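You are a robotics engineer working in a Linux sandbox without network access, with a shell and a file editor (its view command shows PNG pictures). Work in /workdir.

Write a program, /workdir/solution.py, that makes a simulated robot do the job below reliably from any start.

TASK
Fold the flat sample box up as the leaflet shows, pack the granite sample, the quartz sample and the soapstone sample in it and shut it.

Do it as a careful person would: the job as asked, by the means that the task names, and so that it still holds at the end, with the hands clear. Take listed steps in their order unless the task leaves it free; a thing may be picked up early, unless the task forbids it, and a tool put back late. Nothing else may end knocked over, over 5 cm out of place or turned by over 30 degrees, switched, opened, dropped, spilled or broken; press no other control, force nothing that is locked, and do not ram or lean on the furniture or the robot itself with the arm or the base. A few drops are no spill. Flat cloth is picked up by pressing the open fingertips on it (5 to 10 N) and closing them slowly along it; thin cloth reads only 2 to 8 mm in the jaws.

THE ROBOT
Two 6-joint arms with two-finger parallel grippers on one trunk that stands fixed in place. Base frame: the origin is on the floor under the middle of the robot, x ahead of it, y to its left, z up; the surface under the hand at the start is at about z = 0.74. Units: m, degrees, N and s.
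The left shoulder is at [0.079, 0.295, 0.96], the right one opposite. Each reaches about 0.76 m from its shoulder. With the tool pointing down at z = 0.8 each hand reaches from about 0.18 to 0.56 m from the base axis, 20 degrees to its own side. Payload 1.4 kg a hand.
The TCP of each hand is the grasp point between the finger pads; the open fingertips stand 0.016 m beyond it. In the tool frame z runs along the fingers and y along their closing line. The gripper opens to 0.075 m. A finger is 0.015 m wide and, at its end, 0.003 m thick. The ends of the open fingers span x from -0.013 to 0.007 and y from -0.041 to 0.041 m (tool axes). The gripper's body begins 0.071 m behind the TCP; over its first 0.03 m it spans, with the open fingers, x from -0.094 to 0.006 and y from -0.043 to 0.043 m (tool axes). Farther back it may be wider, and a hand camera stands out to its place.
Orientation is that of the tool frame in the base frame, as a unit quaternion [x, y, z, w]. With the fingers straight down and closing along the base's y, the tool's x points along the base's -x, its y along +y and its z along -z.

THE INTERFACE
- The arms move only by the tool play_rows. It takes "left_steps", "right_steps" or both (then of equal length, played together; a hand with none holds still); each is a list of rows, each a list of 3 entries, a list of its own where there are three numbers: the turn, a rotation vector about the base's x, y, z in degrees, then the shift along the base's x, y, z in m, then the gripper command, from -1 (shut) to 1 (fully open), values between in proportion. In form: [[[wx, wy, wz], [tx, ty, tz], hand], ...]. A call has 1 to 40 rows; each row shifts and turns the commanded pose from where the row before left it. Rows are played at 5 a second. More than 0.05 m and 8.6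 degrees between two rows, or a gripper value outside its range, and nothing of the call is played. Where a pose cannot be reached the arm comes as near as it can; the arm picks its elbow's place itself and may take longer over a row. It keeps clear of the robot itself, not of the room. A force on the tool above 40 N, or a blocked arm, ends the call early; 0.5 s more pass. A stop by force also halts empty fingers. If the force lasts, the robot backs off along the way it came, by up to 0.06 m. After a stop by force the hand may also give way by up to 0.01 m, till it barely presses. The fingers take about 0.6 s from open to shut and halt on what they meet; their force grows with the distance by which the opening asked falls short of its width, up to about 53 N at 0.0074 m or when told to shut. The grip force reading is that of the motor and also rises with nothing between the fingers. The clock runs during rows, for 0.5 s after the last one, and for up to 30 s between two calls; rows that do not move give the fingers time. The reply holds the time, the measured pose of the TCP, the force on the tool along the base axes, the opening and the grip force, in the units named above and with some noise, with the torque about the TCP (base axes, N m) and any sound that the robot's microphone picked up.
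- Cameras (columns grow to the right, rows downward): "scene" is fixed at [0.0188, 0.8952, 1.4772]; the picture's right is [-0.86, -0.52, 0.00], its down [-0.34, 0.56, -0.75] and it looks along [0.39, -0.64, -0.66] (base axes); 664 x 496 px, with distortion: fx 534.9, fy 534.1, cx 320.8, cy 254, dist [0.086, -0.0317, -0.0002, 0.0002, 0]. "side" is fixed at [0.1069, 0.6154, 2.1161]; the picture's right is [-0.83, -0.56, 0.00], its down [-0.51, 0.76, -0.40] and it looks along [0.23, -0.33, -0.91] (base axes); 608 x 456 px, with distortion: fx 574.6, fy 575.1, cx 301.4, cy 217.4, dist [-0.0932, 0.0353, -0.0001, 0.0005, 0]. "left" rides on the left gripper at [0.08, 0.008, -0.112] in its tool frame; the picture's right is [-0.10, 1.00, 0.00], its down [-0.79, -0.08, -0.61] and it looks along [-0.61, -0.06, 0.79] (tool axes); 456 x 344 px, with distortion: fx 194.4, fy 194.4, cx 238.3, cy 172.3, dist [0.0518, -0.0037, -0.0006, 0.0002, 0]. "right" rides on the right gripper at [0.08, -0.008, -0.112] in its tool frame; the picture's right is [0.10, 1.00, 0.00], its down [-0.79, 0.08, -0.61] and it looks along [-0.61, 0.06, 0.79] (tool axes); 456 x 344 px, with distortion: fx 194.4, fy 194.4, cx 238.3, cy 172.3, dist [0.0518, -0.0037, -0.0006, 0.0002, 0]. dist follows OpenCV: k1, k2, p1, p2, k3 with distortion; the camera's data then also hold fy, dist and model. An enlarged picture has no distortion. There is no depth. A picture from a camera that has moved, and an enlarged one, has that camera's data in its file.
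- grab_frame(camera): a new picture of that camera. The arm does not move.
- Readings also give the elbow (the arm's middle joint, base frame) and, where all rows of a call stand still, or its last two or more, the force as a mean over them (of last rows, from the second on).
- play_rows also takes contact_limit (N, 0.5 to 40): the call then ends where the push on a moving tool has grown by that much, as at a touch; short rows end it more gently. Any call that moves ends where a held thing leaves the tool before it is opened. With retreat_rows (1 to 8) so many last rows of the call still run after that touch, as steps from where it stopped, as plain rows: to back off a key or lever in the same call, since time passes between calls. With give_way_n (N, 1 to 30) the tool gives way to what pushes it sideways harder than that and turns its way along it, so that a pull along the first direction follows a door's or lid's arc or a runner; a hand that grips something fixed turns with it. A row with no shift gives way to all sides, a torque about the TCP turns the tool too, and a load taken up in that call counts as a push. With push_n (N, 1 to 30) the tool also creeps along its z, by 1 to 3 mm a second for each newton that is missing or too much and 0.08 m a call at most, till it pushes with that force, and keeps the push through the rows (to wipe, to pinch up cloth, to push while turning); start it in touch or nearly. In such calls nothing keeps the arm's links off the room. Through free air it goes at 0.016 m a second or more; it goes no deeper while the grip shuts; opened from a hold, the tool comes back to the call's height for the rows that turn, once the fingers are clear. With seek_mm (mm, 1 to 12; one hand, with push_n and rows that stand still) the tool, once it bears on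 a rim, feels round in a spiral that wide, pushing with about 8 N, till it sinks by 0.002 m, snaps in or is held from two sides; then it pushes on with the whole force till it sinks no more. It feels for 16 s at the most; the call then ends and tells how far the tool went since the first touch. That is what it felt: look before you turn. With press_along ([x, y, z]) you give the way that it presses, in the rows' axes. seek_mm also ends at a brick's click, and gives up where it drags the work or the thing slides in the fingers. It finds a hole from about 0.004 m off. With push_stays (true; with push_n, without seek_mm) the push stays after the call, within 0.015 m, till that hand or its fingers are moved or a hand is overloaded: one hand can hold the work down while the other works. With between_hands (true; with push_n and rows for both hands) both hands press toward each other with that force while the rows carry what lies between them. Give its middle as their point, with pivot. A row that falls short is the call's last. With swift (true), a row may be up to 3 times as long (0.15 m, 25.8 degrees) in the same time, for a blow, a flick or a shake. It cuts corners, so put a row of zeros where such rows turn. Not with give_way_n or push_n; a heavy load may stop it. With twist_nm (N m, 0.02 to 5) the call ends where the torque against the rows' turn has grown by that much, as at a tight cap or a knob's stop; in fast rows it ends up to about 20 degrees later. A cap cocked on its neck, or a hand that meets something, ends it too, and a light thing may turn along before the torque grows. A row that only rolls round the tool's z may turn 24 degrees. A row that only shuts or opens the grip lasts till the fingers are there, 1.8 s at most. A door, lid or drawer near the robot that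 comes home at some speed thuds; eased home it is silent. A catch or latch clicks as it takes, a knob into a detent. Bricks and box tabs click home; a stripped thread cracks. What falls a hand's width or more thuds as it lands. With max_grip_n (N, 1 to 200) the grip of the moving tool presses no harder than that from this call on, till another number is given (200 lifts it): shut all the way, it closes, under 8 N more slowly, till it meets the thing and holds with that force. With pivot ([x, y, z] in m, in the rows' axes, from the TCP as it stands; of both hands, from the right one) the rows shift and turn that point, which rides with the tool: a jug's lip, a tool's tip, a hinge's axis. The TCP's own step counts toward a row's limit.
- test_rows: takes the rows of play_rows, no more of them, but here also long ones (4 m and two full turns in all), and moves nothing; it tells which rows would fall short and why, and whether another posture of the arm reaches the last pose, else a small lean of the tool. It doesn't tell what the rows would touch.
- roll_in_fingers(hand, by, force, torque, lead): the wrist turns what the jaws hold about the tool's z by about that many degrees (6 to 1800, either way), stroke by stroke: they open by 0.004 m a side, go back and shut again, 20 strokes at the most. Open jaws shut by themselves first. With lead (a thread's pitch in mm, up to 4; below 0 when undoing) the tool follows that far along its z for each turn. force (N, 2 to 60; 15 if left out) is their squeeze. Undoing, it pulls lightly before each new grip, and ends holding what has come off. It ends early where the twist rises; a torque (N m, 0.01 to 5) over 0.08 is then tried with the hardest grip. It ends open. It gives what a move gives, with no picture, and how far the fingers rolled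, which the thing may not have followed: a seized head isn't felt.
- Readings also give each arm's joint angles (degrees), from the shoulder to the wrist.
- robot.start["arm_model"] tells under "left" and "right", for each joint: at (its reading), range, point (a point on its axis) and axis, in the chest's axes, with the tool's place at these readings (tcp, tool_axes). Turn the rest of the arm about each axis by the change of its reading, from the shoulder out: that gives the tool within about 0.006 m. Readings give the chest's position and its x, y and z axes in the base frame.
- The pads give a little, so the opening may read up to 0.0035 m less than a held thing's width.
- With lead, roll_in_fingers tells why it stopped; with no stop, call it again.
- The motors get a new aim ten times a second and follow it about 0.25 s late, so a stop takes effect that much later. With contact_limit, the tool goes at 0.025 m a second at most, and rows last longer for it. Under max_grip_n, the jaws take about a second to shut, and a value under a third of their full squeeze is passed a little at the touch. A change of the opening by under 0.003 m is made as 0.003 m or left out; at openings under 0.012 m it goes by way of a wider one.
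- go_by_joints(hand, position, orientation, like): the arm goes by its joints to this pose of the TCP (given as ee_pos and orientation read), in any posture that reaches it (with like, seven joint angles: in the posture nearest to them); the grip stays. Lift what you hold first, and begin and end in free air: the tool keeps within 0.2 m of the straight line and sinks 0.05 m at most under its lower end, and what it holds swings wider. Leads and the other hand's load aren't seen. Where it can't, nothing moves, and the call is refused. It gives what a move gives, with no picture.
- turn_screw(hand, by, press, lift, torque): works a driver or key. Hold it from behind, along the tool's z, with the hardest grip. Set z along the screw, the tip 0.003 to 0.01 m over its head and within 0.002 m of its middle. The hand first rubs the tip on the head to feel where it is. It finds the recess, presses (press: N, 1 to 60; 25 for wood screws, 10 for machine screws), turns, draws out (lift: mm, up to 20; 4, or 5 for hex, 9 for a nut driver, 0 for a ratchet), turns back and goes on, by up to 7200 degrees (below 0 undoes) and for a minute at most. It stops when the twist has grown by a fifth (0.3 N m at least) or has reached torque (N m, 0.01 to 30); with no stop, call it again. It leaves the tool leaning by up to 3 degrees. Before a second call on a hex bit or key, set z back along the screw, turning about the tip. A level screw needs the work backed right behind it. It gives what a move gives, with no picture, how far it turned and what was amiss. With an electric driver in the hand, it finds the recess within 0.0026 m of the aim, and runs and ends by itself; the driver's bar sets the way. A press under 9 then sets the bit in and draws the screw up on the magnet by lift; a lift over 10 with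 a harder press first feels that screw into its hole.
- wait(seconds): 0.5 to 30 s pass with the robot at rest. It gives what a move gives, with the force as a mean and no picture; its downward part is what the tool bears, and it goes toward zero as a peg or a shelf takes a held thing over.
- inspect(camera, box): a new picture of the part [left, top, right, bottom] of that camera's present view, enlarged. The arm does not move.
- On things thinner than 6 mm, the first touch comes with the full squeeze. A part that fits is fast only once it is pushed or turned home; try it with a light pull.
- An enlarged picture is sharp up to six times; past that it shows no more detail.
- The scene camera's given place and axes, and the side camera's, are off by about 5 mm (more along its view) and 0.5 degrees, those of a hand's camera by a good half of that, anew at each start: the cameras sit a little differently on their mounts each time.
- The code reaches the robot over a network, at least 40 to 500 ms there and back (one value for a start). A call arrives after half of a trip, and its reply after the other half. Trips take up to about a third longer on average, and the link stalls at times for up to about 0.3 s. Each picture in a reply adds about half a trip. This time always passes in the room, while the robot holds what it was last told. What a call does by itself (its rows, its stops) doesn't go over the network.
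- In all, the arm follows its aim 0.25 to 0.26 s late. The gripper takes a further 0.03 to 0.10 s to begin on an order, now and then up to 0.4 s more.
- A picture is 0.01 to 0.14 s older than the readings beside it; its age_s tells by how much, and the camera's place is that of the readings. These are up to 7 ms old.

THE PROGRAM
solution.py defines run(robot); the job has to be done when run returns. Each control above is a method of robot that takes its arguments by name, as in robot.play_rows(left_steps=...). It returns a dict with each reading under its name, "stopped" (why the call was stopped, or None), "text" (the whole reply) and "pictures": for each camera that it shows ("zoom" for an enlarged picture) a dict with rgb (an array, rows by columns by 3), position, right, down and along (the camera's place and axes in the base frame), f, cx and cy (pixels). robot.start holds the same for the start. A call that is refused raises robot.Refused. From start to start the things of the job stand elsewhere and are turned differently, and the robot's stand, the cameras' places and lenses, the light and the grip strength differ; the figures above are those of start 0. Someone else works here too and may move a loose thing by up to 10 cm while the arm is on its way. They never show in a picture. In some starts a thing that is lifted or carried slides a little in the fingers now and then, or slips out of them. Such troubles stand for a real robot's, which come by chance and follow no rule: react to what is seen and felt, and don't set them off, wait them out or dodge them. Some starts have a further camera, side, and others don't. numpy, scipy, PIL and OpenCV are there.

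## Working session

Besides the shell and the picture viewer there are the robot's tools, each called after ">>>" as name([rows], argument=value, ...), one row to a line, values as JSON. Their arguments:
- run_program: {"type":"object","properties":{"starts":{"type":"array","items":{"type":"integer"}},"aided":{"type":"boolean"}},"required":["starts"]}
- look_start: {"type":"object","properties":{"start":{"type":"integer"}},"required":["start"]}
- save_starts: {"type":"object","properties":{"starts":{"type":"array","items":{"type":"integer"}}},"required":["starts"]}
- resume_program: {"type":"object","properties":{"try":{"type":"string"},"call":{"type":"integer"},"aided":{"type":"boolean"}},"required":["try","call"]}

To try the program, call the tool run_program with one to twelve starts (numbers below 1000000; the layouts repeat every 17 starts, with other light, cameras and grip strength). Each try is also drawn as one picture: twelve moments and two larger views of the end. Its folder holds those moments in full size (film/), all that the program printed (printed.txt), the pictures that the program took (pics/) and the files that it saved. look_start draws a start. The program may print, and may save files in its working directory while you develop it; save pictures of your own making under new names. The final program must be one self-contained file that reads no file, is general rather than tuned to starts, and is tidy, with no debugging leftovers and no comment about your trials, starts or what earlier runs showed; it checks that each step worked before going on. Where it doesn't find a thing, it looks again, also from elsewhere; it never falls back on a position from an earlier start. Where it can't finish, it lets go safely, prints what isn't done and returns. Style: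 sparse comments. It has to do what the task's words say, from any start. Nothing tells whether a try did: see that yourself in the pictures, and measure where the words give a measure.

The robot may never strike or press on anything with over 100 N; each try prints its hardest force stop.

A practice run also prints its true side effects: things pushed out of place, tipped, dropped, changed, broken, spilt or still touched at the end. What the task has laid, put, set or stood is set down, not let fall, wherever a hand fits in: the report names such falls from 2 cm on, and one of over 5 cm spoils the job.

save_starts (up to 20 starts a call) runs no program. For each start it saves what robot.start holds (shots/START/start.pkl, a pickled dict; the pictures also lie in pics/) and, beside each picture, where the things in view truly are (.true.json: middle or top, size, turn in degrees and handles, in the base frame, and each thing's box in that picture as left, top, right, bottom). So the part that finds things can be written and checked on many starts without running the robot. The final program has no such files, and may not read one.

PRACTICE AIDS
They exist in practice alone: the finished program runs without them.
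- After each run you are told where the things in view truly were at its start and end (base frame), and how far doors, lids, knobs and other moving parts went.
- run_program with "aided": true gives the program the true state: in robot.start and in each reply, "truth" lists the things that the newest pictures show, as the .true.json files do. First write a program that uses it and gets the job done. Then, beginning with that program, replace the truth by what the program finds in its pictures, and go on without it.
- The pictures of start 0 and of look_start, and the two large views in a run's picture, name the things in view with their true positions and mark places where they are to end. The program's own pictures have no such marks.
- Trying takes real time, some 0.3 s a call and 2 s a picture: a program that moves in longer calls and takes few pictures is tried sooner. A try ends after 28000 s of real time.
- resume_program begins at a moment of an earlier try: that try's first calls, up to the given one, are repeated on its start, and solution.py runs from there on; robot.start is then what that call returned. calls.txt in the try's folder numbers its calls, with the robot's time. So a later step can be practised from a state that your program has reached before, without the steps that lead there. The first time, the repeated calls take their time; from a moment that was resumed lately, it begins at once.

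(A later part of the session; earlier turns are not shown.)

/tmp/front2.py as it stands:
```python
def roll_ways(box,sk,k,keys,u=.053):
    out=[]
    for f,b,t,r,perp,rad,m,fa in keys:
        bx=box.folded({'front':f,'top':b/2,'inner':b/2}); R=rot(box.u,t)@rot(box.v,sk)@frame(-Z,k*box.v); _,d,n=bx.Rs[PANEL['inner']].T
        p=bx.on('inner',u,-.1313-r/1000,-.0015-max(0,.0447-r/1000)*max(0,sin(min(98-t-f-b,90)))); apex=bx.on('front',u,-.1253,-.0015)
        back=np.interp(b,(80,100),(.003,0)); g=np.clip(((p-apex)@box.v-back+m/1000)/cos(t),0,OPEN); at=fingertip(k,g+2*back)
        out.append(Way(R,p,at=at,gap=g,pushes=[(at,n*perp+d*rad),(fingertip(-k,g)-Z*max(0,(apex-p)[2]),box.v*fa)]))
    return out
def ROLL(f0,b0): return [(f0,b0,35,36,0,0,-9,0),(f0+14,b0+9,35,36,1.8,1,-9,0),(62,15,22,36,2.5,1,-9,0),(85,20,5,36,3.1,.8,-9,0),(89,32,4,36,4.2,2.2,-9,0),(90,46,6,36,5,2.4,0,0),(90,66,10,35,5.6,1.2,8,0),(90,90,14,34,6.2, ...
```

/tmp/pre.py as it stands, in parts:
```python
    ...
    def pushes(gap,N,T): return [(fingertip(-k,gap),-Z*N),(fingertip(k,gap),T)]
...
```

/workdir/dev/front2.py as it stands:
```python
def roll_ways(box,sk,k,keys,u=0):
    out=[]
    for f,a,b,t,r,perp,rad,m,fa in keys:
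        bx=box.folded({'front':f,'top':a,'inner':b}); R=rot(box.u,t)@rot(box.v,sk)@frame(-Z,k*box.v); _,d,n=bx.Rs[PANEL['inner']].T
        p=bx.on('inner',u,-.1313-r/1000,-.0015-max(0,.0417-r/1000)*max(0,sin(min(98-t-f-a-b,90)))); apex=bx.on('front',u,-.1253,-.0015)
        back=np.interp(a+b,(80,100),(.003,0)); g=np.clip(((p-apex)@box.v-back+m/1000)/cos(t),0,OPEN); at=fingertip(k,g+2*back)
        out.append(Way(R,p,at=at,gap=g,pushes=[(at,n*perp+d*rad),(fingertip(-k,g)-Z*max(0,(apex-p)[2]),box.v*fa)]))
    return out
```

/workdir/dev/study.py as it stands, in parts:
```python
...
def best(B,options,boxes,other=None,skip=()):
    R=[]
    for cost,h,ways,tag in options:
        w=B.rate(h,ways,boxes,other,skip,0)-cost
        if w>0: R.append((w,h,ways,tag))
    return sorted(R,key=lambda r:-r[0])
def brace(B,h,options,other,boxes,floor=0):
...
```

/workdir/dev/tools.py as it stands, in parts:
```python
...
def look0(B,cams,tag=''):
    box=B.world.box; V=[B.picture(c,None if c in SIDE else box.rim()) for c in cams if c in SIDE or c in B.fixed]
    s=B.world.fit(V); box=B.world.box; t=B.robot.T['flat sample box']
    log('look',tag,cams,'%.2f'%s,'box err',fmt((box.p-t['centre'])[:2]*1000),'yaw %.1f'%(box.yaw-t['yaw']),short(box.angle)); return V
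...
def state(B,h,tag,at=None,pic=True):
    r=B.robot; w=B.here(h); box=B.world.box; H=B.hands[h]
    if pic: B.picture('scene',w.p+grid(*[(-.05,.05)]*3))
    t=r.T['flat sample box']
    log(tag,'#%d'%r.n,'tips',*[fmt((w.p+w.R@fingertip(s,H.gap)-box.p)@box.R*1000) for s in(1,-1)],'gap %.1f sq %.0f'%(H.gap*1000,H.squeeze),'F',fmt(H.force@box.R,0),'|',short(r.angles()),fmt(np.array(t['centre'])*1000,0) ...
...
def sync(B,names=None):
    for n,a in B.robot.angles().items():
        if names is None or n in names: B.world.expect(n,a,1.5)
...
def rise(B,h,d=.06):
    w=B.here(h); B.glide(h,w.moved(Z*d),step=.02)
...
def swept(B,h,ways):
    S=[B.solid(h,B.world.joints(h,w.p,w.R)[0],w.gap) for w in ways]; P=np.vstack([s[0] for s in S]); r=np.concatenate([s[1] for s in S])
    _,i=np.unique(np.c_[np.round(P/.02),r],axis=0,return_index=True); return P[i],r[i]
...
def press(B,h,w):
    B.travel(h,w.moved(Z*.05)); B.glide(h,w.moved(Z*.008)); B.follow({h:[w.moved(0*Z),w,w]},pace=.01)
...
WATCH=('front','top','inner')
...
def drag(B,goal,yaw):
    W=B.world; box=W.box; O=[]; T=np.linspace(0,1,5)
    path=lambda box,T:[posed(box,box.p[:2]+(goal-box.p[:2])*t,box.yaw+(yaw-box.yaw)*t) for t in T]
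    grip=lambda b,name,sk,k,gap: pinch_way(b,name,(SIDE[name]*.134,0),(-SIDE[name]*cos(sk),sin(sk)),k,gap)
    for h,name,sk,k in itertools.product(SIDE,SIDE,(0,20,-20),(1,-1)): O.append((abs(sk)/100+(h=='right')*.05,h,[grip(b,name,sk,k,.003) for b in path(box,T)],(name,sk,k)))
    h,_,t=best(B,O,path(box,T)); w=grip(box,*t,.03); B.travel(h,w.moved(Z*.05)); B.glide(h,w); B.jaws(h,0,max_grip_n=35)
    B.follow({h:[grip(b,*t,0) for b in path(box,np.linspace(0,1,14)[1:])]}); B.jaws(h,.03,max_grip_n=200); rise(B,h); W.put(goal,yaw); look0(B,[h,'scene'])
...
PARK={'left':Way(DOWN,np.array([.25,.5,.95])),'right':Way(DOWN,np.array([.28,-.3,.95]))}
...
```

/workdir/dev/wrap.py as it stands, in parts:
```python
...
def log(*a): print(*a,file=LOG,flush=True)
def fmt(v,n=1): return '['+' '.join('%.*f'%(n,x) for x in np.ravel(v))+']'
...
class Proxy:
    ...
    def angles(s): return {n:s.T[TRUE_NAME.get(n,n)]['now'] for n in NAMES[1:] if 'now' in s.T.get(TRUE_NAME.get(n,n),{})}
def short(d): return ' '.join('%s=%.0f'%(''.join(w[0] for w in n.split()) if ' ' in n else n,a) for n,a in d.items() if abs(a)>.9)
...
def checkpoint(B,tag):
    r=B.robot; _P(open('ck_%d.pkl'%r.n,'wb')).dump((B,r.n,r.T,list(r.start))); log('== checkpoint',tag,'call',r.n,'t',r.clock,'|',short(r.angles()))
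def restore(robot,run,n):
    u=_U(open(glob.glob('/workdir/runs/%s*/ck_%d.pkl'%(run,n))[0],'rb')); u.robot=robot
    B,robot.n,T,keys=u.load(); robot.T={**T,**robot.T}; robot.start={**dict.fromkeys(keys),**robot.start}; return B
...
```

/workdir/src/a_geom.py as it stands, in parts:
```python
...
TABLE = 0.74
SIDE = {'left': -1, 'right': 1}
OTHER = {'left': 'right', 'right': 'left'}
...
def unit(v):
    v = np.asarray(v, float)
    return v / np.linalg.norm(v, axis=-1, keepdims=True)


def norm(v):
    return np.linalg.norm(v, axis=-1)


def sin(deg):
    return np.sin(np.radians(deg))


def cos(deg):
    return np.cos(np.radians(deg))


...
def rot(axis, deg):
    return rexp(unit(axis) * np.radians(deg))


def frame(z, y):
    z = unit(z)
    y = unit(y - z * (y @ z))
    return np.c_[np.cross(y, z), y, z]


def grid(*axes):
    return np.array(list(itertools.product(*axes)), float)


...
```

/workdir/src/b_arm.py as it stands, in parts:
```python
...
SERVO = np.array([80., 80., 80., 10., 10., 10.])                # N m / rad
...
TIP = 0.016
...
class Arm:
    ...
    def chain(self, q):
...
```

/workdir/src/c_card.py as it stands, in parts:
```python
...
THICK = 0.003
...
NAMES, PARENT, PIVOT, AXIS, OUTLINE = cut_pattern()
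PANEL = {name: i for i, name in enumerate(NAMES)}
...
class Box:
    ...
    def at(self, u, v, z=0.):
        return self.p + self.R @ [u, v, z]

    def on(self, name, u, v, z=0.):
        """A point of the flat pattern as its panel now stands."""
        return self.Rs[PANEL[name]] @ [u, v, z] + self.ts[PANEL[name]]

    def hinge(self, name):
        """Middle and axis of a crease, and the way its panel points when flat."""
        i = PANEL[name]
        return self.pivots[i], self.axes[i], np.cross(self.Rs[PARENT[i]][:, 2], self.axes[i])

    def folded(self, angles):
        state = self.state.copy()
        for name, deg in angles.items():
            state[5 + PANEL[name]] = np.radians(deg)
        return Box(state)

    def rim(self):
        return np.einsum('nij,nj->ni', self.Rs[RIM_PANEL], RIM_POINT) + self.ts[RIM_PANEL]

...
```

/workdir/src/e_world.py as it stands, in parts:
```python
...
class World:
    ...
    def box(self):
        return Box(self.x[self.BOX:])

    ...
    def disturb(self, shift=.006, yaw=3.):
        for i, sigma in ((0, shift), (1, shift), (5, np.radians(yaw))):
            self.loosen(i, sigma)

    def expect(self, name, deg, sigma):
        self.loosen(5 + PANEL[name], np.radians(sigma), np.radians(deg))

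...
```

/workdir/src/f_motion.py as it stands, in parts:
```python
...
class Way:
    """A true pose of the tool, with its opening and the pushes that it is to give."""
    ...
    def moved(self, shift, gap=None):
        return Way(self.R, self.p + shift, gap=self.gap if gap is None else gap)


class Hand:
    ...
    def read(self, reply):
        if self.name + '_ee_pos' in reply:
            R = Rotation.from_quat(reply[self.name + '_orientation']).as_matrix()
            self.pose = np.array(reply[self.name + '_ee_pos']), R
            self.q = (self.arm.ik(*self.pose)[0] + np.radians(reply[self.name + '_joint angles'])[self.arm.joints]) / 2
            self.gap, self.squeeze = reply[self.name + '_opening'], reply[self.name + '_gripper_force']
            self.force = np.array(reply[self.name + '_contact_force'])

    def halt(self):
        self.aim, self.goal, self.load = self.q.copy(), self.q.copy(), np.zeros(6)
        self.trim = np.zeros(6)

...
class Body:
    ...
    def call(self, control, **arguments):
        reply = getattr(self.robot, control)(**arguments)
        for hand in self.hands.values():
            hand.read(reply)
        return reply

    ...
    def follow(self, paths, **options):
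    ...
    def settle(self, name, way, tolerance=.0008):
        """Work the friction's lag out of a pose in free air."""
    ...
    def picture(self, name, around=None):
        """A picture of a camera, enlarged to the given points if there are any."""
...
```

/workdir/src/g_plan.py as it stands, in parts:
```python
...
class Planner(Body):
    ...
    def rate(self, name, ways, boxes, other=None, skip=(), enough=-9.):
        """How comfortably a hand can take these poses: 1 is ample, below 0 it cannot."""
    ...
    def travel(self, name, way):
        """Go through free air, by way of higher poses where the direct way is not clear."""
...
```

>>> resume_program(try="039_start5", call=241, aided=true)

```text
start 5: the program ran to its end; ended at 446 s after 21 calls; force stops 0; side effects: sample box is still touched; picture: runs/046_start5/film.png
truly, at the start (base frame, m): flat sample box middle [0.427, 0.203, 0.741], turned -82.0 degrees; granite sample middle [0.448, -0.008, 0.764], turned -106.0 degrees; flat sample box inside top [0.429, 0.203, 0.743], turned -82.0 degrees; quartz sample middle [0.424, -0.082, 0.764], turned -111.0 degrees; soapstone sample middle [0.4, -0.157, 0.764], turned -107.0 degrees; stone sample board middle [0.424, -0.082, 0.747], turned -108.0 degrees; flat sample box wall top middle [0.3, 0.186, 0.741], turned to -0.0 degrees (shut 90.0, open 0.0); flat sample box inner wall middle [0.276, 0.182, 0.741], turned to 0.0 degrees (shut 90.0, open 0.0); flat sample box front wall middle [0.325, 0.189, 0.741], turned to -0.0 degrees (shut 90.0, open 0.0); flat sample box right front ear middle [0.339, 0.072, 0.741], turned to -0.0 degrees (shut 90.0, open 0.0); flat sample box right side middle [0.443, 0.086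, 0.741], turned to 0.0 degrees (shut 90.0, open 0.0); flat sample box left front ear middle [0.307, 0.306, 0.741], turned to -0.0 degrees (shut 90.0, open 0.0); flat sample box left side middle [0.411, 0.32, 0.741], turned to 0.0 degrees (shut 90.0, open 0.0); flat sample box back wall middle [0.53, 0.217, 0.741], turned to -0.0 degrees (shut 90.0, open 0.0); flat sample box right back ear middle [0.545, 0.1, 0.741], turned to 0.0 degrees (shut 90.0, open 0.0); flat sample box left back ear middle [0.513, 0.334, 0.741], turned to 0.0 degrees (shut 90.0, open 0.0)
truly, at the end (base frame, m): flat sample box middle [0.36, 0.229, 0.741], turned -21.0 degrees; granite sample middle [0.448, -0.008, 0.764], turned -106.0 degrees; flat sample box inside top [0.361, 0.231, 0.743], turned -21.0 degrees; quartz sample middle [0.424, -0.082, 0.764], turned -111.0 degrees; soapstone sample middle [0.4, -0.157, 0.764], turned -107.0 degrees; flat sample box wall top middle [0.332, 0.156, 0.786], turned to 69.6 degrees (shut 90.0, open 0.0); flat sample box inner wall middle [0.333, 0.16, 0.766], turned to 108.8 degrees (shut 90.0, open 0.0); flat sample box front wall middle [0.331, 0.153, 0.763], turned to 89.8 degrees (shut 90.0, open 0.0); flat sample box left back ear middle [0.32, 0.329, 0.764], turned to 88.0 degrees (shut 90.0, open 0.0); flat sample box left front ear middle [0.267, 0.181, 0.764], turned to 89.6 degrees (shut 90.0, open 0.0); flat sample box back wall middle [0.397, 0.326, 0.741], turned to -0.0 degrees (shut 90.0, open 0.0); flat sample box left side middle [0.269, 0.264, 0.763], turned to 88.1 degrees (shut 90.0, open 0.0); flat sample box right back ear middle [0.457, 0.278, 0.764], turned to 86.5 degrees (shut 90.0, open 0.0); flat sample box right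 side middle [0.451, 0.195, 0.763], turned to 88.1 degrees (shut 90.0, open 0.0); flat sample box lid middle [0.432, 0.417, 0.741], turned to 0.0 degrees (shut 90.0, open 0.0); flat sample box left lid wing middle [0.332, 0.459, 0.742], turned to 0.1 degrees (shut 90.0, open 0.0)
truly, parts that move: flat sample box wall top turns from 90 (shut) to 0 (open) degrees: -0 at the start, -0 to 88.7 on the way, 69.6 at the end; flat sample box inner wall turns from 90 (shut) to 0 (open) degrees: 0 at the start, 0 to 108.8 on the way, 108.8 at the end; flat sample box front wall turns from 90 (shut) to 0 (open) degrees: -0 at the start, -0 to 89.8 on the way, 89.8 at the end; flat sample box right front ear turns from 90 (shut) to 0 (open) degrees: -0 at the start, -0 to -0 on the way, -0 at the end; flat sample box right side turns from 90 (shut) to 0 (open) degrees: 0 at the start, 0 to 90 on the way, 88.1 at the end; flat sample box left front ear turns from 90 (shut) to 0 (open) degrees: -0 at the start, -0 to 90.4 on the way, 89.6 at the end; flat sample box left side turns from 90 (shut) to 0 (open) degrees: 0 at the start, 0 to 89.3 on the way, 88.1 at the end; flat sample box back wall turns from 90 (shut) to 0 (open) degrees: -0 at the start, -0.1 to 0.2 on the way, -0 at the end
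```

```bash
cd /workdir; ./lg 250 | tail -38
```

```text
open #242 tips [0.2 -83.3 17.3] [0.0 -64.3 18.1] gap 19.0 sq 2 F [-1 -7 3] | front=88 top=87 inner=70 left=89 lfe=89 lbe=88 right=89 rfe=90 rbe=87 [359 228 741] -21.0 0
low #244 tips [-0.7 -82.3 18.1] [-0.9 -63.4 18.7] gap 19.0 sq 3 F [1 1 3] | front=88 top=89 inner=68 left=89 lfe=90 lbe=88 right=89 rfe=90 rbe=87 [359 228 741] -21.0 0
shut #247 tips [0.0 -81.9 17.8] [-0.1 -67.7 18.3] gap 14.2 sq 55 F [-0 4 3] | front=89 top=80 inner=86 left=88 lfe=90 lbe=88 right=88 rfe=90 rbe=87 [360 228 742] -21.0 0
soft #250 tips [-0.2 -80.7 19.5] [-0.3 -66.5 20.1] gap 14.2 sq 14 F [-1 -4 7] | front=89 top=80 inner=87 left=88 lfe=90 lbe=88 right=88 rfe=90 rbe=87 [360 228 741] -21.0 0
open #251 tips [0.8 -82.1 16.5] [0.7 -66.2 17.1] gap 15.9 sq 4 F [-1 -3 2] | front=88 top=80 inner=84 left=88 lfe=89 lbe=88 right=88 rfe=90 rbe=86 [360 229 741] -21.0 0
low #253 tips [0.6 -81.6 17.0] [0.5 -65.9 17.5] gap 15.7 sq 3 F [-3 -11 4] | front=88 top=81 inner=84 left=88 lfe=90 lbe=88 right=88 rfe=90 rbe=86 [360 229 741] -21.0 0
shut #256 tips [0.9 -80.7 17.6] [0.8 -71.3 17.9] gap 9.4 sq 38 F [0 6 3] | front=90 top=70 inner=108 left=88 lfe=90 lbe=88 right=88 rfe=90 rbe=86 [360 229 742] -21.0 0
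soft #259 tips [0.2 -79.1 19.5] [0.2 -69.6 19.9] gap 9.5 sq 13 F [0 4 7] | front=90 top=70 inner=109 left=88 lfe=90 lbe=88 right=88 rfe=90 rbe=86 [360 229 742] -21.0 0
open #262 tips [1.0 -90.0 17.0] [0.8 -60.5 18.1] gap 29.5 sq 0 F [-0 -3 1] | front=90 top=70 inner=109 left=88 lfe=90 lbe=88 right=88 rfe=90 rbe=86 [360 229 741] -21.0 0
== checkpoint rolled call 262 t 446.0 | front=90 top=70 inner=109 left=88 lfe=90 lbe=88 right=88 rfe=90 rbe=86
```

```bash
cd /workdir; cat dev/front.py dev/front2.py - <<'EOF' | ./mk.sh
def run(robot):
    robot=Proxy(robot); B=restore(robot,'046',262); W=B.world; h='right'; box=W.box; H=B.hands[h]; sync(B)
    B.hands['left'].halt(); rise(B,'left',.08); B.travel('left',PARK['left']); rise(B,h,.07); W.disturb(); look0(B,[h,'scene']); box=W.box
    def way(z,F=0,v=-.0755): 
        R=rot(Z,-70)@rot(box.u,0)@frame(-Z,-box.v); R=rot(box.u,6)@R; return Way(R,box.at(0,v,z/1000),at=TIP*Z,gap=0,pushes=[(TIP*Z,-Z*F)])
    B.settle(h,way(62)); look0(B,[h]); box=W.box; B.settle(h,way(55))
    for z,F in ((49,0),(47,2),(47,5),(47,10),(47,16),(47,24),(47,32),(47,37)):
        B.follow({h:[way(z,F)]*2}); state(B,h,'press %d %d'%(z,F))
    B.follow({h:[way(47,0),way(70)]}); state(B,h,'off')
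    checkpoint(B,'rolled')
EOF
```

```text
(no output)
```

>>> resume_program(try="046_start5", call=262, aided=true)

```text
start 5: the program crashed; ended at 454 s after 5 calls; force stops 0; side effects: none; picture: runs/047_start5/film.png
truly, at the start (base frame, m): flat sample box middle [0.427, 0.203, 0.741], turned -82.0 degrees; granite sample middle [0.448, -0.008, 0.764], turned -106.0 degrees; flat sample box inside top [0.429, 0.203, 0.743], turned -82.0 degrees; quartz sample middle [0.424, -0.082, 0.764], turned -111.0 degrees; soapstone sample middle [0.4, -0.157, 0.764], turned -107.0 degrees; stone sample board middle [0.424, -0.082, 0.747], turned -108.0 degrees; flat sample box wall top middle [0.3, 0.186, 0.741], turned to -0.0 degrees (shut 90.0, open 0.0); flat sample box inner wall middle [0.276, 0.182, 0.741], turned to 0.0 degrees (shut 90.0, open 0.0); flat sample box front wall middle [0.325, 0.189, 0.741], turned to -0.0 degrees (shut 90.0, open 0.0); flat sample box right front ear middle [0.339, 0.072, 0.741], turned to -0.0 degrees (shut 90.0, open 0.0); flat sample box right side middle [0.443, 0.086, 0.741], turned to 0.0 degrees (shut 90.0, open 0.0); flat sample box left front ear middle [0.307, 0.306, 0.741], turned to -0.0 degrees (shut 90.0, open 0.0); flat sample box left side middle [0.411, 0.32, 0.741], turned to 0.0 degrees (shut 90.0, open 0.0); flat sample box back wall middle [0.53, 0.217, 0.741], turned to -0.0 degrees (shut 90.0, open 0.0); flat sample box right back ear middle [0.545, 0.1, 0.741], turned to 0.0 degrees (shut 90.0, open 0.0); flat sample box left back ear middle [0.513, 0.334, 0.741], turned to 0.0 degrees (shut 90.0, open 0.0)
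truly, at the end (base frame, m): flat sample box middle [0.362, 0.234, 0.742], turned -21.0 degrees; granite sample middle [0.448, -0.008, 0.764], turned -106.0 degrees; flat sample box inside top [0.363, 0.235, 0.743], turned -21.0 degrees; quartz sample middle [0.424, -0.082, 0.764], turned -111.0 degrees; soapstone sample middle [0.4, -0.157, 0.764], turned -107.0 degrees; flat sample box inner wall middle [0.332, 0.155, 0.786], turned to 62.3 degrees (shut 90.0, open 0.0); flat sample box wall top middle [0.324, 0.134, 0.779], turned to 54.7 degrees (shut 90.0, open 0.0); flat sample box front wall middle [0.329, 0.145, 0.759], turned to 53.4 degrees (shut 90.0, open 0.0); flat sample box right front ear middle [0.4, 0.134, 0.765], turned to 87.8 degrees (shut 90.0, open 0.0); flat sample box left front ear middle [0.267, 0.184, 0.765], turned to 86.2 degrees (shut 90.0, open 0.0); flat sample box right side middle [0.454, 0.199, 0.763], turned to 86.4 degrees (shut 90.0, open 0.0); flat sample box left side middle [0.271, 0.269, 0.763], turned to 86.0 degrees (shut 90.0, open 0.0); flat sample box left back ear middle [0.322, 0.334, 0.765], turned to 88.0 degrees (shut 90.0, open 0.0); flat sample box right back ear middle [0.46, 0.282, 0.764], turned to 86.4 degrees (shut 90.0, open 0.0); flat sample box back wall middle [0.399, 0.33, 0.742], turned to 0.0 degrees (shut 90.0, open 0.0); flat sample box left lid wing middle [0.334, 0.463, 0.742], turned to 0.1 degrees (shut 90.0, open 0.0)
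truly, parts that move: flat sample box wall top turns from 90 (shut) to 0 (open) degrees: -0 at the start, -0 to 88.7 on the way, 54.7 at the end; flat sample box inner wall turns from 90 (shut) to 0 (open) degrees: 0 at the start, 0 to 108.8 on the way, 62.3 at the end; flat sample box front wall turns from 90 (shut) to 0 (open) degrees: -0 at the start, -0 to 89.8 on the way, 53.4 at the end; flat sample box right front ear turns from 90 (shut) to 0 (open) degrees: -0 at the start, -0 to 87.8 on the way, 87.8 at the end; flat sample box right side turns from 90 (shut) to 0 (open) degrees: 0 at the start, 0 to 90 on the way, 86.4 at the end; flat sample box left front ear turns from 90 (shut) to 0 (open) degrees: -0 at the start, -0 to 90.4 on the way, 86.2 at the end; flat sample box left side turns from 90 (shut) to 0 (open) degrees: 0 at the start, 0 to 89.3 on the way, 86 at the end; flat sample box back wall turns from 90 (shut) to 0 (open) degrees: -0 at the start, -0.1 to 0.2 on the way, 0 at the end
Traceback (most recent call last):
  File "solution.py", line 1070, in run
    B.settle(h,way(62)); look0(B,[h]); box=W.box; B.settle(h,way(55))
    ~~~~~~~~^^^^^^^^^^^
  File "solution.py", line 728, in settle
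    self.glide(name, way)
    ~~~~~~~~~~^^^^^^^^^^^
  File "solution.py", line 723, in glide
    return self.follow({name: ways}, **options)
           ~~~~~~~~~~~^^^^^^^^^^^^^^^^^^^^^^^^^
  File "solution.py", line 711, in follow
    raise Trouble('the %s hand cannot reach its work' % name)
<run_path>.Trouble: the right hand cannot reach its work
```

```bash
cd /workdir; ./lg 250 | tail -38
```

```text
look  ['right', 'scene'] 0.36 box err [0.2 -0.3] yaw -0.1 front=92 top=70 inner=109 left=88 lfe=90 lbe=89 lw=-1 right=88 rfe=90 rbe=87 rw=1
```

```bash
cd /workdir; cat dev/front.py dev/front2.py - <<'EOF' | ./mk.sh
def run(robot):
    robot=Proxy(robot); B=restore(robot,'044',328); W=B.world; h='right'; box=W.box; H=B.hands[h]; sync(B)
    def way(z,F=0,v=-.0755): 
        R=rot(box.u,6)@frame(-Z,-box.v); return Way(R,box.at(0,v,z/1000),at=TIP*Z,gap=0,pushes=[(TIP*Z,-Z*F)])
    for v in (-.076,-.073):
        B.settle(h,way(54,0,v))
        for z,F in ((47,2),(47,10),(47,24),(47,36)):
            B.follow({h:[way(z,F,v)]*2}); state(B,h,'press %d %d'%(z,F),pic=F>20)
        B.picture(h)
        B.follow({h:[way(47,0,v),way(70,0,v)]}); state(B,h,'off')
EOF
```

```text
(no output)
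```

>>> resume_program(try="044_start5", call=328, aided=true)

```text
start 5: the program ran to its end; ended at 542 s after 26 calls; force stops 0; side effects: none; picture: runs/048_start5/film.png
truly, at the start (base frame, m): flat sample box middle [0.427, 0.203, 0.741], turned -82.0 degrees; granite sample middle [0.448, -0.008, 0.764], turned -106.0 degrees; flat sample box inside top [0.429, 0.203, 0.743], turned -82.0 degrees; quartz sample middle [0.424, -0.082, 0.764], turned -111.0 degrees; soapstone sample middle [0.4, -0.157, 0.764], turned -107.0 degrees; stone sample board middle [0.424, -0.082, 0.747], turned -108.0 degrees; flat sample box wall top middle [0.3, 0.186, 0.741], turned to -0.0 degrees (shut 90.0, open 0.0); flat sample box inner wall middle [0.276, 0.182, 0.741], turned to 0.0 degrees (shut 90.0, open 0.0); flat sample box front wall middle [0.325, 0.189, 0.741], turned to -0.0 degrees (shut 90.0, open 0.0); flat sample box right front ear middle [0.339, 0.072, 0.741], turned to -0.0 degrees (shut 90.0, open 0.0); flat sample box right side middle [0.443, 0.086, 0.741], turned to 0.0 degrees (shut 90.0, open 0.0); flat sample box left front ear middle [0.307, 0.306, 0.741], turned to -0.0 degrees (shut 90.0, open 0.0); flat sample box left side middle [0.411, 0.32, 0.741], turned to 0.0 degrees (shut 90.0, open 0.0); flat sample box back wall middle [0.53, 0.217, 0.741], turned to -0.0 degrees (shut 90.0, open 0.0); flat sample box right back ear middle [0.545, 0.1, 0.741], turned to 0.0 degrees (shut 90.0, open 0.0); flat sample box left back ear middle [0.513, 0.334, 0.741], turned to 0.0 degrees (shut 90.0, open 0.0)
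truly, at the end (base frame, m): flat sample box middle [0.358, 0.224, 0.742], turned -21.0 degrees; granite sample middle [0.448, -0.008, 0.764], turned -106.0 degrees; flat sample box inside top [0.358, 0.225, 0.743], turned -21.0 degrees; quartz sample middle [0.424, -0.082, 0.764], turned -111.0 degrees; soapstone sample middle [0.4, -0.157, 0.764], turned -107.0 degrees; flat sample box wall top middle [0.329, 0.151, 0.784], turned to 92.3 degrees (shut 90.0, open 0.0); flat sample box inner wall middle [0.33, 0.154, 0.763], turned to 86.7 degrees (shut 90.0, open 0.0); flat sample box front wall middle [0.328, 0.148, 0.763], turned to 89.3 degrees (shut 90.0, open 0.0); flat sample box left front ear middle [0.264, 0.176, 0.763], turned to 89.5 degrees (shut 90.0, open 0.0); flat sample box left side middle [0.268, 0.259, 0.763], turned to 89.5 degrees (shut 90.0, open 0.0); flat sample box right side middle [0.448, 0.188, 0.763], turned to 89.5 degrees (shut 90.0, open 0.0); flat sample box left back ear middle [0.319, 0.324, 0.763], turned to 87.9 degrees (shut 90.0, open 0.0); flat sample box right back ear middle [0.454, 0.272, 0.763], turned to 86.3 degrees (shut 90.0, open 0.0); flat sample box back wall middle [0.395, 0.32, 0.742], turned to -0.0 degrees (shut 90.0, open 0.0); flat sample box left lid wing middle [0.331, 0.453, 0.742], turned to 0.1 degrees (shut 90.0, open 0.0); stone sample board middle [0.424, -0.082, 0.747], turned -108.0 degrees
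truly, parts that move: flat sample box wall top turns from 90 (shut) to 0 (open) degrees: -0 at the start, -0 to 92.3 on the way, 92.3 at the end; flat sample box inner wall turns from 90 (shut) to 0 (open) degrees: 0 at the start, 0 to 99 on the way, 86.7 at the end; flat sample box front wall turns from 90 (shut) to 0 (open) degrees: -0 at the start, -0 to 90.6 on the way, 89.3 at the end; flat sample box right front ear turns from 90 (shut) to 0 (open) degrees: -0 at the start, -0 to -0 on the way, -0 at the end; flat sample box right side turns from 90 (shut) to 0 (open) degrees: 0 at the start, 0 to 89.5 on the way, 89.5 at the end; flat sample box left front ear turns from 90 (shut) to 0 (open) degrees: -0 at the start, -0 to 90.9 on the way, 89.5 at the end; flat sample box left side turns from 90 (shut) to 0 (open) degrees: 0 at the start, 0 to 89.5 on the way, 89.5 at the end; flat sample box back wall turns from 90 (shut) to 0 (open) degrees: -0 at the start, -0.1 to 0.1 on the way, -0 at the end
```

```bash
cd /workdir; ./lg 250 | tail -38
```

```text
press 47 2 #333 tips [-2.5 -76.5 46.3] [-2.5 -76.5 46.3] gap 0.0 sq 40 F [0 0 3] | front=89 top=80 inner=99 left=89 lfe=90 lbe=88 right=89 rfe=90 rbe=86 [358 224 742] -21.0 0
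press 47 10 #334 tips [-2.9 -74.3 49.8] [-2.9 -74.3 49.8] gap 0.0 sq 41 F [0 2 13] | front=90 top=80 inner=99 left=89 lfe=90 lbe=88 right=89 rfe=90 rbe=86 [358 224 742] -21.0 0
press 47 24 #336 tips [-3.0 -72.0 54.0] [-3.0 -72.0 54.0] gap 0.0 sq 41 F [1 2 28] | front=91 top=80 inner=98 left=89 lfe=91 lbe=88 right=89 rfe=90 rbe=86 [358 224 742] -21.0 0
press 47 36 #338 tips [-2.4 -70.5 55.7] [-2.4 -70.5 55.7] gap 0.0 sq 40 F [-1 -2 38] | front=91 top=84 inner=96 left=89 lfe=91 lbe=88 right=89 rfe=90 rbe=86 [358 224 742] -21.0 0
off #341 tips [-2.2 -76.0 70.5] [-2.2 -76.0 70.5] gap 0.0 sq 40 F [1 -8 -1] | front=89 top=84 inner=95 left=89 lfe=90 lbe=88 right=89 rfe=90 rbe=86 [358 224 742] -21.0 0
press 47 2 #346 tips [0.2 -74.9 45.5] [0.2 -74.9 45.5] gap 0.0 sq 40 F [-1 -10 3] | front=89 top=84 inner=95 left=89 lfe=90 lbe=88 right=89 rfe=90 rbe=86 [358 224 742] -21.0 0
press 47 10 #347 tips [0.5 -71.9 49.8] [0.5 -71.9 49.8] gap 0.0 sq 40 F [-0 2 13] | front=89 top=84 inner=95 left=89 lfe=90 lbe=88 right=89 rfe=90 rbe=86 [358 224 742] -21.0 0
press 47 24 #349 tips [0.6 -69.8 53.8] [0.6 -69.8 53.8] gap 0.0 sq 40 F [0 -1 26] | front=91 top=88 inner=90 left=89 lfe=91 lbe=88 right=89 rfe=90 rbe=86 [358 224 742] -21.0 0
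press 47 36 #351 tips [0.3 -67.8 55.7] [0.3 -67.8 55.7] gap 0.0 sq 40 F [1 -0 37] | front=91 top=91 inner=88 left=89 lfe=91 lbe=88 right=89 rfe=90 rbe=86 [358 224 742] -21.0 0
off #354 tips [1.3 -74.5 69.8] [1.3 -74.5 69.8] gap 0.0 sq 40 F [0 -3 -2] | front=89 top=92 inner=87 left=90 lfe=90 lbe=88 right=90 rfe=90 rbe=86 [358 224 742] -21.0 0
```

```bash
cd /workdir; cat dev/curl.py; echo ----; grep -n "def run" runs/027_start5/solution.py; tail -32 runs/027_start5/solution.py | cut -c1-330; cat runs/027_start5/log.txt | sed 's/np.float64//g' | cut -c1-200 | head -40
```

```text
DEPTH={'left':.0428,'right':.0428,'left wing':.034,'right wing':.034,'flap':.034}
def curl(B,h,name,along=0,skew=0,k=None,target=163,stages=((36,13),),hold=1):
    W=B.world; H=B.hands[h]; robot=B.robot; L=DEPTH[name]; a=OPEN-.004-L
    def crease():
        piv,ax,out=W.box.hinge(name); return piv+ax*along,ax,out
    piv,ax,out=crease()
    def way(tau,gap,up=0,N=0,T=0*Z,ask=None,seat=0,P=0):
        R=rot(ax,tau)@rot(out,skew)@frame(-Z,k*out); x=.007*np.sign(-R[2,0])*min(1,abs(skew)/3)
        inner,outer=fingertip(-k,gap,x),fingertip(k,gap,x)
        return Way(R,piv-out*a+Z*(.0015+up),at=inner+[0,-k*.003*np.clip(tau/5,0,1),0],gap=gap if ask is None else ask,pushes=[(inner,-Z*N-T),(outer,T-Z*seat-out*P)])
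    def edge(th):
        e=np.array([a+L*cos(th)+.0015*sin(th),L*sin(th)-.0015*cos(th)-.0015]); return np.degrees(np.arctan2(e[1],e[0])),norm(e)
    lift=lambda th,T=6: rot(ax,th)@Z*T
    if k is None:
        m={}
        for k in(1,-1): m[k]=min(W.joints(h,w.p,w.R)[1] for w in(way(t,.06) for t in(0,25,46)))
        k=max(m,key=m.get); log(name,'margins',m)
    B.glide(h,B.here(h).moved(Z*max(0,.86-B.here(h).p[2])),pace=.04)
    travel0(B,h,way(-2.3,OPEN,.08)); W.disturb(); look0(B,[h]); piv,ax,out=crease()
    B.glide(h,way(-2.3,OPEN,.015)); look0(B,[h]); piv,ax,out=crease()
    B.settle(h,way(-2.3,OPEN,.004))
    B.follow({h:[way(-2.3,OPEN,0,3,seat=3),way(-2.3,OPEN,0,16,seat=8)]},pace=.01)
    rest=0; top=0
    for goal,squeeze in stages:
        for attempt in range(3):
            g0=edge(rest)[0]+2.3
            B.jaws(h,0,max_grip_n=squeeze+(0,-3,2)[attempt]); seen=[(H.gap,H.squeeze)]; th=rest
            while th<goal:
                ths=th+np.arange(1,7); ways=[way(edge(t)[0]-g0,edge(t)[1]*cos(g0),0,25,lift(t,6*min(1,(t-rest)/4)),0,P=8*min(1,(t-rest)/6)) for t in ths]
                B.follow({h:ways},pace=.01); seen.append((H.gap,H.squeeze))
                if H.gap<seen[0][0]-(edge(rest)[1]-edge(ths[-1])[1])-.007: break
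                th=ths[-1]
            top=max(top,th)
            state(B,h,'top'); B.follow({h:[way(edge(th)[0]-g0,OPEN,0,18)]},max_grip_n=200)
            B.follow({h:[way(t,OPEN,0,12) for t in np.linspace(edge(th)[0]-g0,-2.3,4)[1:]]+[way(-2.3,OPEN,0,16,seat=6)]})
            state(B,h,'%s stage %d got %d %s'%(name,goal,th,' '.join('%.1f/%.0f'%(g*1000,s) for g,s in seen)))
            rest=robot.angles()[name]
            if top>=goal-7: break
    checkpoint(B,'pried '+name)
    g0=edge(rest)[0]+2.3; ways=[]
    for t in np.arange(rest,100,3):
        tau=min(edge(t)[0]-g0,46); gap=edge(t)[1]*cos(edge(t)[0]-tau)
        ways.append(way(tau,gap,0,25,lift(t,6*min(1,(t-rest)/20)),gap-.002,P=8*min(1,(t-rest)/15)))
    B.follow({h:ways[:12]},pace=.01); state(B,h,'mid'); B.follow({h:ways[12:]},pace=.01); state(B,h,'up')
    last=(a*sin(180-target))/sin(46+180-target)
    B.follow({h:[way(46,g,0,25,lift(100),P=7) for g in np.arange(gap,last,-.003).tolist()+[last]]},pace=.01); state(B,h,'shut %.1f'%(last*1000))
    B.call('wait',seconds=hold)
    B.follow({h:[way(46,g,0,18,lift(100,3),P=2) for g in(.02,.03,.04,.05)]+[way(t,.06,0,n) for t,n in ((35,12),(25,6),(12,2),(5,0))]})
    B.glide(h,B.here(h).moved(Z*.06)); state(B,h,'end')
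    W.disturb(); W.expect(name,85,8); look0(B,[h,'scene']); checkpoint(B,name)
----
910:def run(robot):
        return norm(np.maximum(abs((P-s.c)@s.R)-[.12,.0625,.028],0))
def sync(B,names=None):
    for n,a in B.robot.angles().items():
        if names is None or n in names: B.world.expect(n,a,1.5)
def best(B,options,boxes,other=None,skip=()):
    top=(-9,None)
    for cost,h,ways,tag in options:
        w=B.rate(h,ways,boxes,other,skip,top[0]+cost)-cost
        if w>top[0]: top=(w,h,ways,tag)
    log('best %.2f'%top[0],top[1],top[3]); return top[1:]
def pinch_way(box,name,uv,d,k,gap,press=0,back=0):
    R=box.Rs[PANEL[name]]; R=frame(R@np.r_[d,0],k*R[:,2])
    return Way(R,box.on(name,*uv)-R[:,2]*back,gap=gap,pushes=[(TIP*Z,-Z*press)])
def rise(B,h,d=.06):
    w=B.here(h); B.glide(h,w.moved(Z*d),step=.02)
def run(robot):
    robot=Proxy(robot); B=restore(robot,'026',75); B.__class__=Planner; W=B.world; h='left'; B.room=Room0(robot.T); sync(B)
    name='right'; s=1
    def ways(box,sk,k,angles,gap,press=0): return [pinch_way(box.folded({name:a}),name,(s*.134,0),(-s*cos(sk),sin(sk)),k,gap,press) for a in angles]
    box=W.box; A=(60,100,148)
    _,_,(sk,k)=best(B,[(abs(sk)/100,h,ways(box,sk,k,A,.003),(sk,k)) for sk in(0,15,-15,30,-30) for k in(1,-1)],[box.folded({name:a}) for a in A])
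    w=ways(box,sk,k,[60],.045)[0]; B.travel(h,w.moved(-w.R[:,2]*.04)); W.disturb(); look0(B,[h]); box=W.box
    w=ways(box,sk,k,[55],.045)[0]; B.settle(h,w); state(B,h,'at')
    B.jaws(h,0,max_grip_n=35); state(B,h,'pinched')
    B.follow({h:ways(box,sk,k,range(60,149,4),0,2)},pace=.012); state(B,h,'over'); B.call('wait',seconds=8)
    B.follow({h:ways(box,sk,k,range(140,84,-6),0,1)}); state(B,h,'back'); sync(B)
    w0=ways(box,sk,k,[86],0)[0]; goal=np.array([.40,.27,.74]); P=[]
    for t in np.linspace(0,1,25)[1:]:
        Q=rot(Z,(-12-box.yaw)*t); c=box.p+(goal-box.p)*t+np.array([-.03,-.02,0])*sin(180*t)
        P.append(Way(Q@w0.R,c+Q@(w0.p-box.p),gap=0))
    log('drag margin',min(W.joints(h,w.p,w.R)[1] for w in P))
    B.follow({h:P}); state(B,h,'dragged'); B.jaws(h,.03,max_grip_n=200); rise(B,h); W.put(goal,-12); look0(B,[h,'scene']); state(B,h,'done'); checkpoint(B,'S')
best 0.71 left (15, 1)
look  ['left'] 0.56 box err [-0.1 -3.4] yaw 0.1 left=81 lfe=-8 lbe=-9 right=43
at #82 tips [86.7 4.9 30.5] [123.5 5.4 4.2] gap 45.2 sq 0 F [-0 -0 -0] | left=81 lfe=-8 lbe=-8 right=43 [429 227 741] -85.0 0
pinched #84 tips [102.5 4.2 18.7] [104.4 4.2 17.3] gap 2.3 sq 33 F [4 3 2] | left=81 lfe=-8 lbe=-8 right=53 [428 229 741] -85.0 0
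over #86 tips [70.6 6.9 15.6] [72.3 6.8 18.3] gap 3.2 sq 33 F [0 -2 5] | left=81 lfe=-8 lbe=-8 right=143 rfe=-11 rbe=-12 [429 232 742] -83.0 0
back #89 tips [91.6 5.3 23.4] [93.8 5.3 23.2] gap 2.3 sq 32 F [-4 -4 3] | left=81 lfe=-8 lbe=-8 right=85 rfe=-8 rbe=-9 [428 229 741] -84.0 0
drag margin 22.403167567357833
dragged #91 tips [-25.9 72.8 23.7] [-25.2 75.0 23.5] gap 2.3 sq 32 F [-0 -3 1] | back=2 left=81 lfe=-8 lbe=-8 right=85 rfe=-8 rbe=-9 [405 267 744] -11.0 2
look  ['left', 'scene'] 0.71 box err [0.2 -0.7] yaw -0.4 left=81 lfe=-8 lbe=-8 lw=-1 right=84 rfe=-8 rbe=-9
done #96 tips [81.5 9.8 80.8] [111.6 9.7 77.2] gap 30.3 sq 0 F [-1 -0 -2] | left=81 lfe=-8 lbe=-8 right=85 rfe=-8 rbe=-9 [405 267 742] -11.0 0
== checkpoint S call 96 t 158.9 | left=81 lfe=-8 lbe=-8 right=85 rfe=-8 rbe=-9
```

```bash
cd /workdir; cat > dev/fold.py <<'EOF'
CREASE=1.15
DEPTH={'left':.0428,'right':.0428,'left wing':.034,'right wing':.034,'flap':.034}
LENGTH={'left':.157,'right':.157,'left wing':.139,'right wing':.139,'flap':.175}
def corner(R,along):
    w=np.clip(R.T@along/.1,-1,1); return np.array([.007*w[0],.003*w[1],TIP])
def fold_ways(box,name,stance,angles,overlap=0.,rest=0.):
    along,roll,tilt,skew=stance; c,ax,out=box.hinge(name); L=DEPTH[name]; ways=[]
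    R=rot(ax,-tilt)@rot(out,skew)@rot(Z,roll)@frame(-Z,np.cross(Z,out))
    for a in angles:
        Q=rot(ax,a); tip=c+ax*along+Q@(out*L-Z*THICK/2)-overlap*rot(ax,max(a,90-tilt))@out
        at=corner(R,rot(ax,max(a,60))@Z); tip[2]=max(tip[2],TABLE+(R@(at-corner(R,-Z)))[2])
        lever=L-overlap*np.clip((a+tilt-80)/15,0,1); aim=max(a,72)
        force=CREASE*LENGTH[name]*np.clip((a-rest)/(12+.6*rest),0,1)/lever/cos(aim-a)
        if rest==0: force=max(force,10*np.clip((24-a)/12,0,1))
        ways.append(Way(R,tip,at=at,gap=0,pushes=[(at,rot(ax,aim if a>8 or rest else 90-2.2*a)@Z*force)]))
    return ways
def holds2(B,h,points,force):
    out=[]; base=B.hands[h].arm.points[0]
    for P,lean,az,roll in itertools.product(points,(12,25,38,50),(0,35,-35,70,-70),(0,90,-90,180)):
        d=rot(Z,az)@unit((P-base)*[1,1,0]); R=frame(d*sin(lean)-Z*cos(lean),np.cross(Z,d))@rot(Z,roll); at=corner(R,-Z)
        out.append((lean/300,Way(R,P,at=at,gap=0,pushes=[(at,-Z*force)]),(fmt(P,3),lean,az,roll)))
    return out
def stroke(B,h,ways,hold=None,every=2,tag=None,extra=None,most=3,gain=.5,**kw):
    H=B.hands[h]; extra=np.zeros(3) if extra is None else extra
    for i in range(0,len(ways),every):
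        part=[Way(w.R,w.p,gap=w.gap,pushes=list(w.pushes)+[(Z*TIP,extra)]) for w in ways[i:i+every]]; paths={h:part}
        if hold: paths[OTHER[h]]=[Way(hold.R,hold.p,gap=hold.gap,pushes=hold.pushes+[(hold.pushes[0][0],-.5*sum(f for _,f in w.pushes)*[1,1,0])]) for w in part]
        ok=B.follow(paths,**kw); w=part[-1]
        here=B.here(h); box=B.world.box; miss=w.p+w.R@Z*TIP-here.p-here.R@Z*TIP; t=B.robot.T['flat sample box']
        if tag: log(tag,i,'miss',fmt(miss@box.R*1000),'gap %.1f sq %.0f'%(H.gap*1000,H.squeeze),'extra',fmt(extra@box.R),short({n:a for n,a in B.robot.angles().items() if n in WATCH}),fmt(np.array(t['centre'])*1000,0))
        if not ok: log('not ok')
        p,R,P,A=H.arm.chain(H.q); J=np.cross(A,p+R@Z*TIP-P)
        extra=extra+gain*np.linalg.solve(J.T@(J/SERVO[:,None]),miss); extra*=min(1,most/max(norm(extra),1e-9))
    return extra
def fold_plan(B,name):
    box=B.world.box; top=(-9,); A=(0,90,165); bs=[box.folded({name:a}) for a in A]; parent=NAMES[PARENT[PANEL[name]]]
    c=OUTLINE[PANEL[parent]].mean(0); spots=[box.on(parent,*(c+d),THICK/2) for d in grid((-.055,0,.055),(-.05,0,.05))]
    for h in SIDE:
        O=[(abs(s[2]-10)/100+abs(s[3])/100+abs(s[0])*3,h,fold_ways(box,name,s,A[:1])+fold_ways(box,name,s,A[1:],.012),s) for s in itertools.product((0,.03,-.03),(90,-90,0),(10,22,2),(0,12,-12,24,-24))]
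        _,ways,s=best(B,O,bs); w=B.rate(h,ways,bs)
        if w<0: continue
        other=swept(B,h,ways); hold=brace(B,OTHER[h],holds2(B,OTHER[h],spots,26),other,[box])
        if hold is None: continue
        w=min(w,B.rate(OTHER[h],[hold],[box],other))-[o[0] for o in O if o[3]==s][0]
        if w>top[0]: top=(w,h,s,hold)
    log('fold plan',name,top[:3]); return top[1:]
def away(B,h):
    rise(B,h,.06); B.travel(h,PARK[h])
def fold(B,name,goal=160,wait=2):
    global WATCH; WATCH=(name,'lid','back'); W=B.world; h,s,hold=fold_plan(B,name); press(B,OTHER[h],hold); out=W.box.hinge(name)[2]
    if W.box.angle[name]<22:
        w=fold_ways(W.box,name,s,[0])[0]; B.travel(h,w.moved(Z*.05+out*.008)); W.disturb(.004,1); look0(B,[h]); w=fold_ways(W.box,name,s,[0])[0]; at=w.pushes[0][0]
        B.settle(h,w.moved(Z*.005+out*.007),.001)
        down=[Way(w.R,w.p+out*d,gap=0,pushes=[(at,-Z*a-out*b)]) for d,a,b in((.007,1,0),(.007,4,0),(.007,4,0),(.003,4,3),(0,4,7),(0,3,10),(0,1,10))]
        stroke(B,h,down,hold,7,'down',gain=0,pace=.008)
        stroke(B,h,fold_ways(W.box,name,s,[3,6,9,12,16,20,25,30,36,42,50,58,66,74]),hold,2,'lift',gain=0,pace=.008); state(B,h,'lifted')
        stroke(B,h,fold_ways(W.box,name,s,[60,45,35],0,35)+[fold_ways(W.box,name,s,[30],0,35)[0].moved(out*.008)],hold,9,'back',gain=0); B.hands[h].trim*=0
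        B.picture('scene',W.box.rim()); sync(B,[name]); checkpoint(B,'lifted')
    rest=W.box.angle[name]; w=fold_ways(W.box,name,s,[rest],.012,rest)[0]; B.settle(h,w.moved(out*.006),.0015)
    stroke(B,h,fold_ways(W.box,name,s,np.linspace(rest,goal,19)[1:],.012,rest),hold,2,'over',pace=.008); state(B,h,'over'); B.call('wait',seconds=wait)
    ways=fold_ways(W.box,name,s,np.linspace(goal,80,6)[1:],.012,95); stroke(B,h,ways,hold,9,'back',gain=0); B.hands[h].trim*=0; away(B,h)
    B.follow({OTHER[h]:[hold.moved(0*Z)]}); away(B,OTHER[h]); W.disturb(); W.expect(name,90,8); look0(B,['scene','side']); checkpoint(B,name)
EOF
cat dev/fold.py - <<'EOF' | ./mk.sh
def run(robot):
    robot=Proxy(robot); B=restore(robot,'048',354) if glob.glob('/workdir/runs/048*/ck_354.pkl') else restore(robot,'044',328); robot.n=354; W=B.world; sync(B)
    for H in B.hands.values(): H.read(robot.r.start); H.halt()
    away(B,'right'); drag(B,np.array([.36,.24]),-90); drag(B,np.array([.34,.34]),-135); drag(B,np.array([.39,.37]),-175); away(B,'left'); checkpoint(B,'Q')
    fold(B,'left wing')
EOF
```

```text
(no output)
```

>>> resume_program(try="048_start5", call=354, aided=true)

```text
start 5: the program ran to its end; ended at 672 s after 71 calls; force stops 0; side effects: none; picture: runs/049_start5/film.png
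truly, at the start (base frame, m): flat sample box middle [0.427, 0.203, 0.741], turned -82.0 degrees; granite sample middle [0.448, -0.008, 0.764], turned -106.0 degrees; flat sample box inside top [0.429, 0.203, 0.743], turned -82.0 degrees; quartz sample middle [0.424, -0.082, 0.764], turned -111.0 degrees; soapstone sample middle [0.4, -0.157, 0.764], turned -107.0 degrees; stone sample board middle [0.424, -0.082, 0.747], turned -108.0 degrees; flat sample box wall top middle [0.3, 0.186, 0.741], turned to -0.0 degrees (shut 90.0, open 0.0); flat sample box inner wall middle [0.276, 0.182, 0.741], turned to 0.0 degrees (shut 90.0, open 0.0); flat sample box front wall middle [0.325, 0.189, 0.741], turned to -0.0 degrees (shut 90.0, open 0.0); flat sample box right front ear middle [0.339, 0.072, 0.741], turned to -0.0 degrees (shut 90.0, open 0.0); flat sample box right side middle [0.443, 0.086, 0.741], turned to 0.0 degrees (shut 90.0, open 0.0); flat sample box left front ear middle [0.307, 0.306, 0.741], turned to -0.0 degrees (shut 90.0, open 0.0); flat sample box left side middle [0.411, 0.32, 0.741], turned to 0.0 degrees (shut 90.0, open 0.0); flat sample box back wall middle [0.53, 0.217, 0.741], turned to -0.0 degrees (shut 90.0, open 0.0); flat sample box right back ear middle [0.545, 0.1, 0.741], turned to 0.0 degrees (shut 90.0, open 0.0); flat sample box left back ear middle [0.513, 0.334, 0.741], turned to 0.0 degrees (shut 90.0, open 0.0)
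truly, at the end (base frame, m): flat sample box middle [0.395, 0.369, 0.742], turned -174.0 degrees; granite sample middle [0.445, -0.009, 0.764], turned -105.0 degrees; flat sample box inside top [0.395, 0.367, 0.743], turned -174.0 degrees; quartz sample middle [0.422, -0.083, 0.764], turned -110.0 degrees; soapstone sample middle [0.399, -0.158, 0.764], turned -106.0 degrees; flat sample box wall top middle [0.387, 0.447, 0.784], turned to 92.3 degrees (shut 90.0, open 0.0); flat sample box front wall middle [0.387, 0.45, 0.763], turned to 89.3 degrees (shut 90.0, open 0.0); flat sample box right side middle [0.299, 0.358, 0.763], turned to 89.5 degrees (shut 90.0, open 0.0); flat sample box inner wall middle [0.387, 0.443, 0.763], turned to 86.7 degrees (shut 90.0, open 0.0); flat sample box right back ear middle [0.332, 0.282, 0.763], turned to 86.2 degrees (shut 90.0, open 0.0); stone sample board middle [0.422, -0.083, 0.747], turned -107.0 degrees; flat sample box left side middle [0.491, 0.379, 0.763], turned to 91.8 degrees (shut 90.0, open 0.0); flat sample box back wall middle [0.406, 0.266, 0.742], turned to -0.0 degrees (shut 90.0, open 0.0); flat sample box left back ear middle [0.475, 0.297, 0.762], turned to 87.9 degrees (shut 90.0, open 0.0); flat sample box right lid wing middle [0.309, 0.154, 0.742], turned to 1.4 degrees (shut 90.0, open 0.0); flat sample box lid middle [0.417, 0.168, 0.741], turned to 0.0 degrees (shut 90.0, open 0.0)
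truly, parts that move: flat sample box wall top turns from 90 (shut) to 0 (open) degrees: -0 at the start, -0 to 92.3 on the way, 92.3 at the end; flat sample box inner wall turns from 90 (shut) to 0 (open) degrees: 0 at the start, 0 to 99 on the way, 86.7 at the end; flat sample box front wall turns from 90 (shut) to 0 (open) degrees: -0 at the start, -0 to 90.6 on the way, 89.3 at the end; flat sample box right front ear turns from 90 (shut) to 0 (open) degrees: -0 at the start, -0 to -0 on the way, -0 at the end; flat sample box right side turns from 90 (shut) to 0 (open) degrees: 0 at the start, 0 to 89.5 on the way, 89.5 at the end; flat sample box left front ear turns from 90 (shut) to 0 (open) degrees: -0 at the start, -0 to 89.6 on the way, 89.6 at the end; flat sample box left side turns from 90 (shut) to 0 (open) degrees: 0 at the start, 0 to 91.8 on the way, 91.8 at the end; flat sample box back wall turns from 90 (shut) to 0 (open) degrees: -0 at the start, -0.7 to 0.6 on the way, -0 at the end
```

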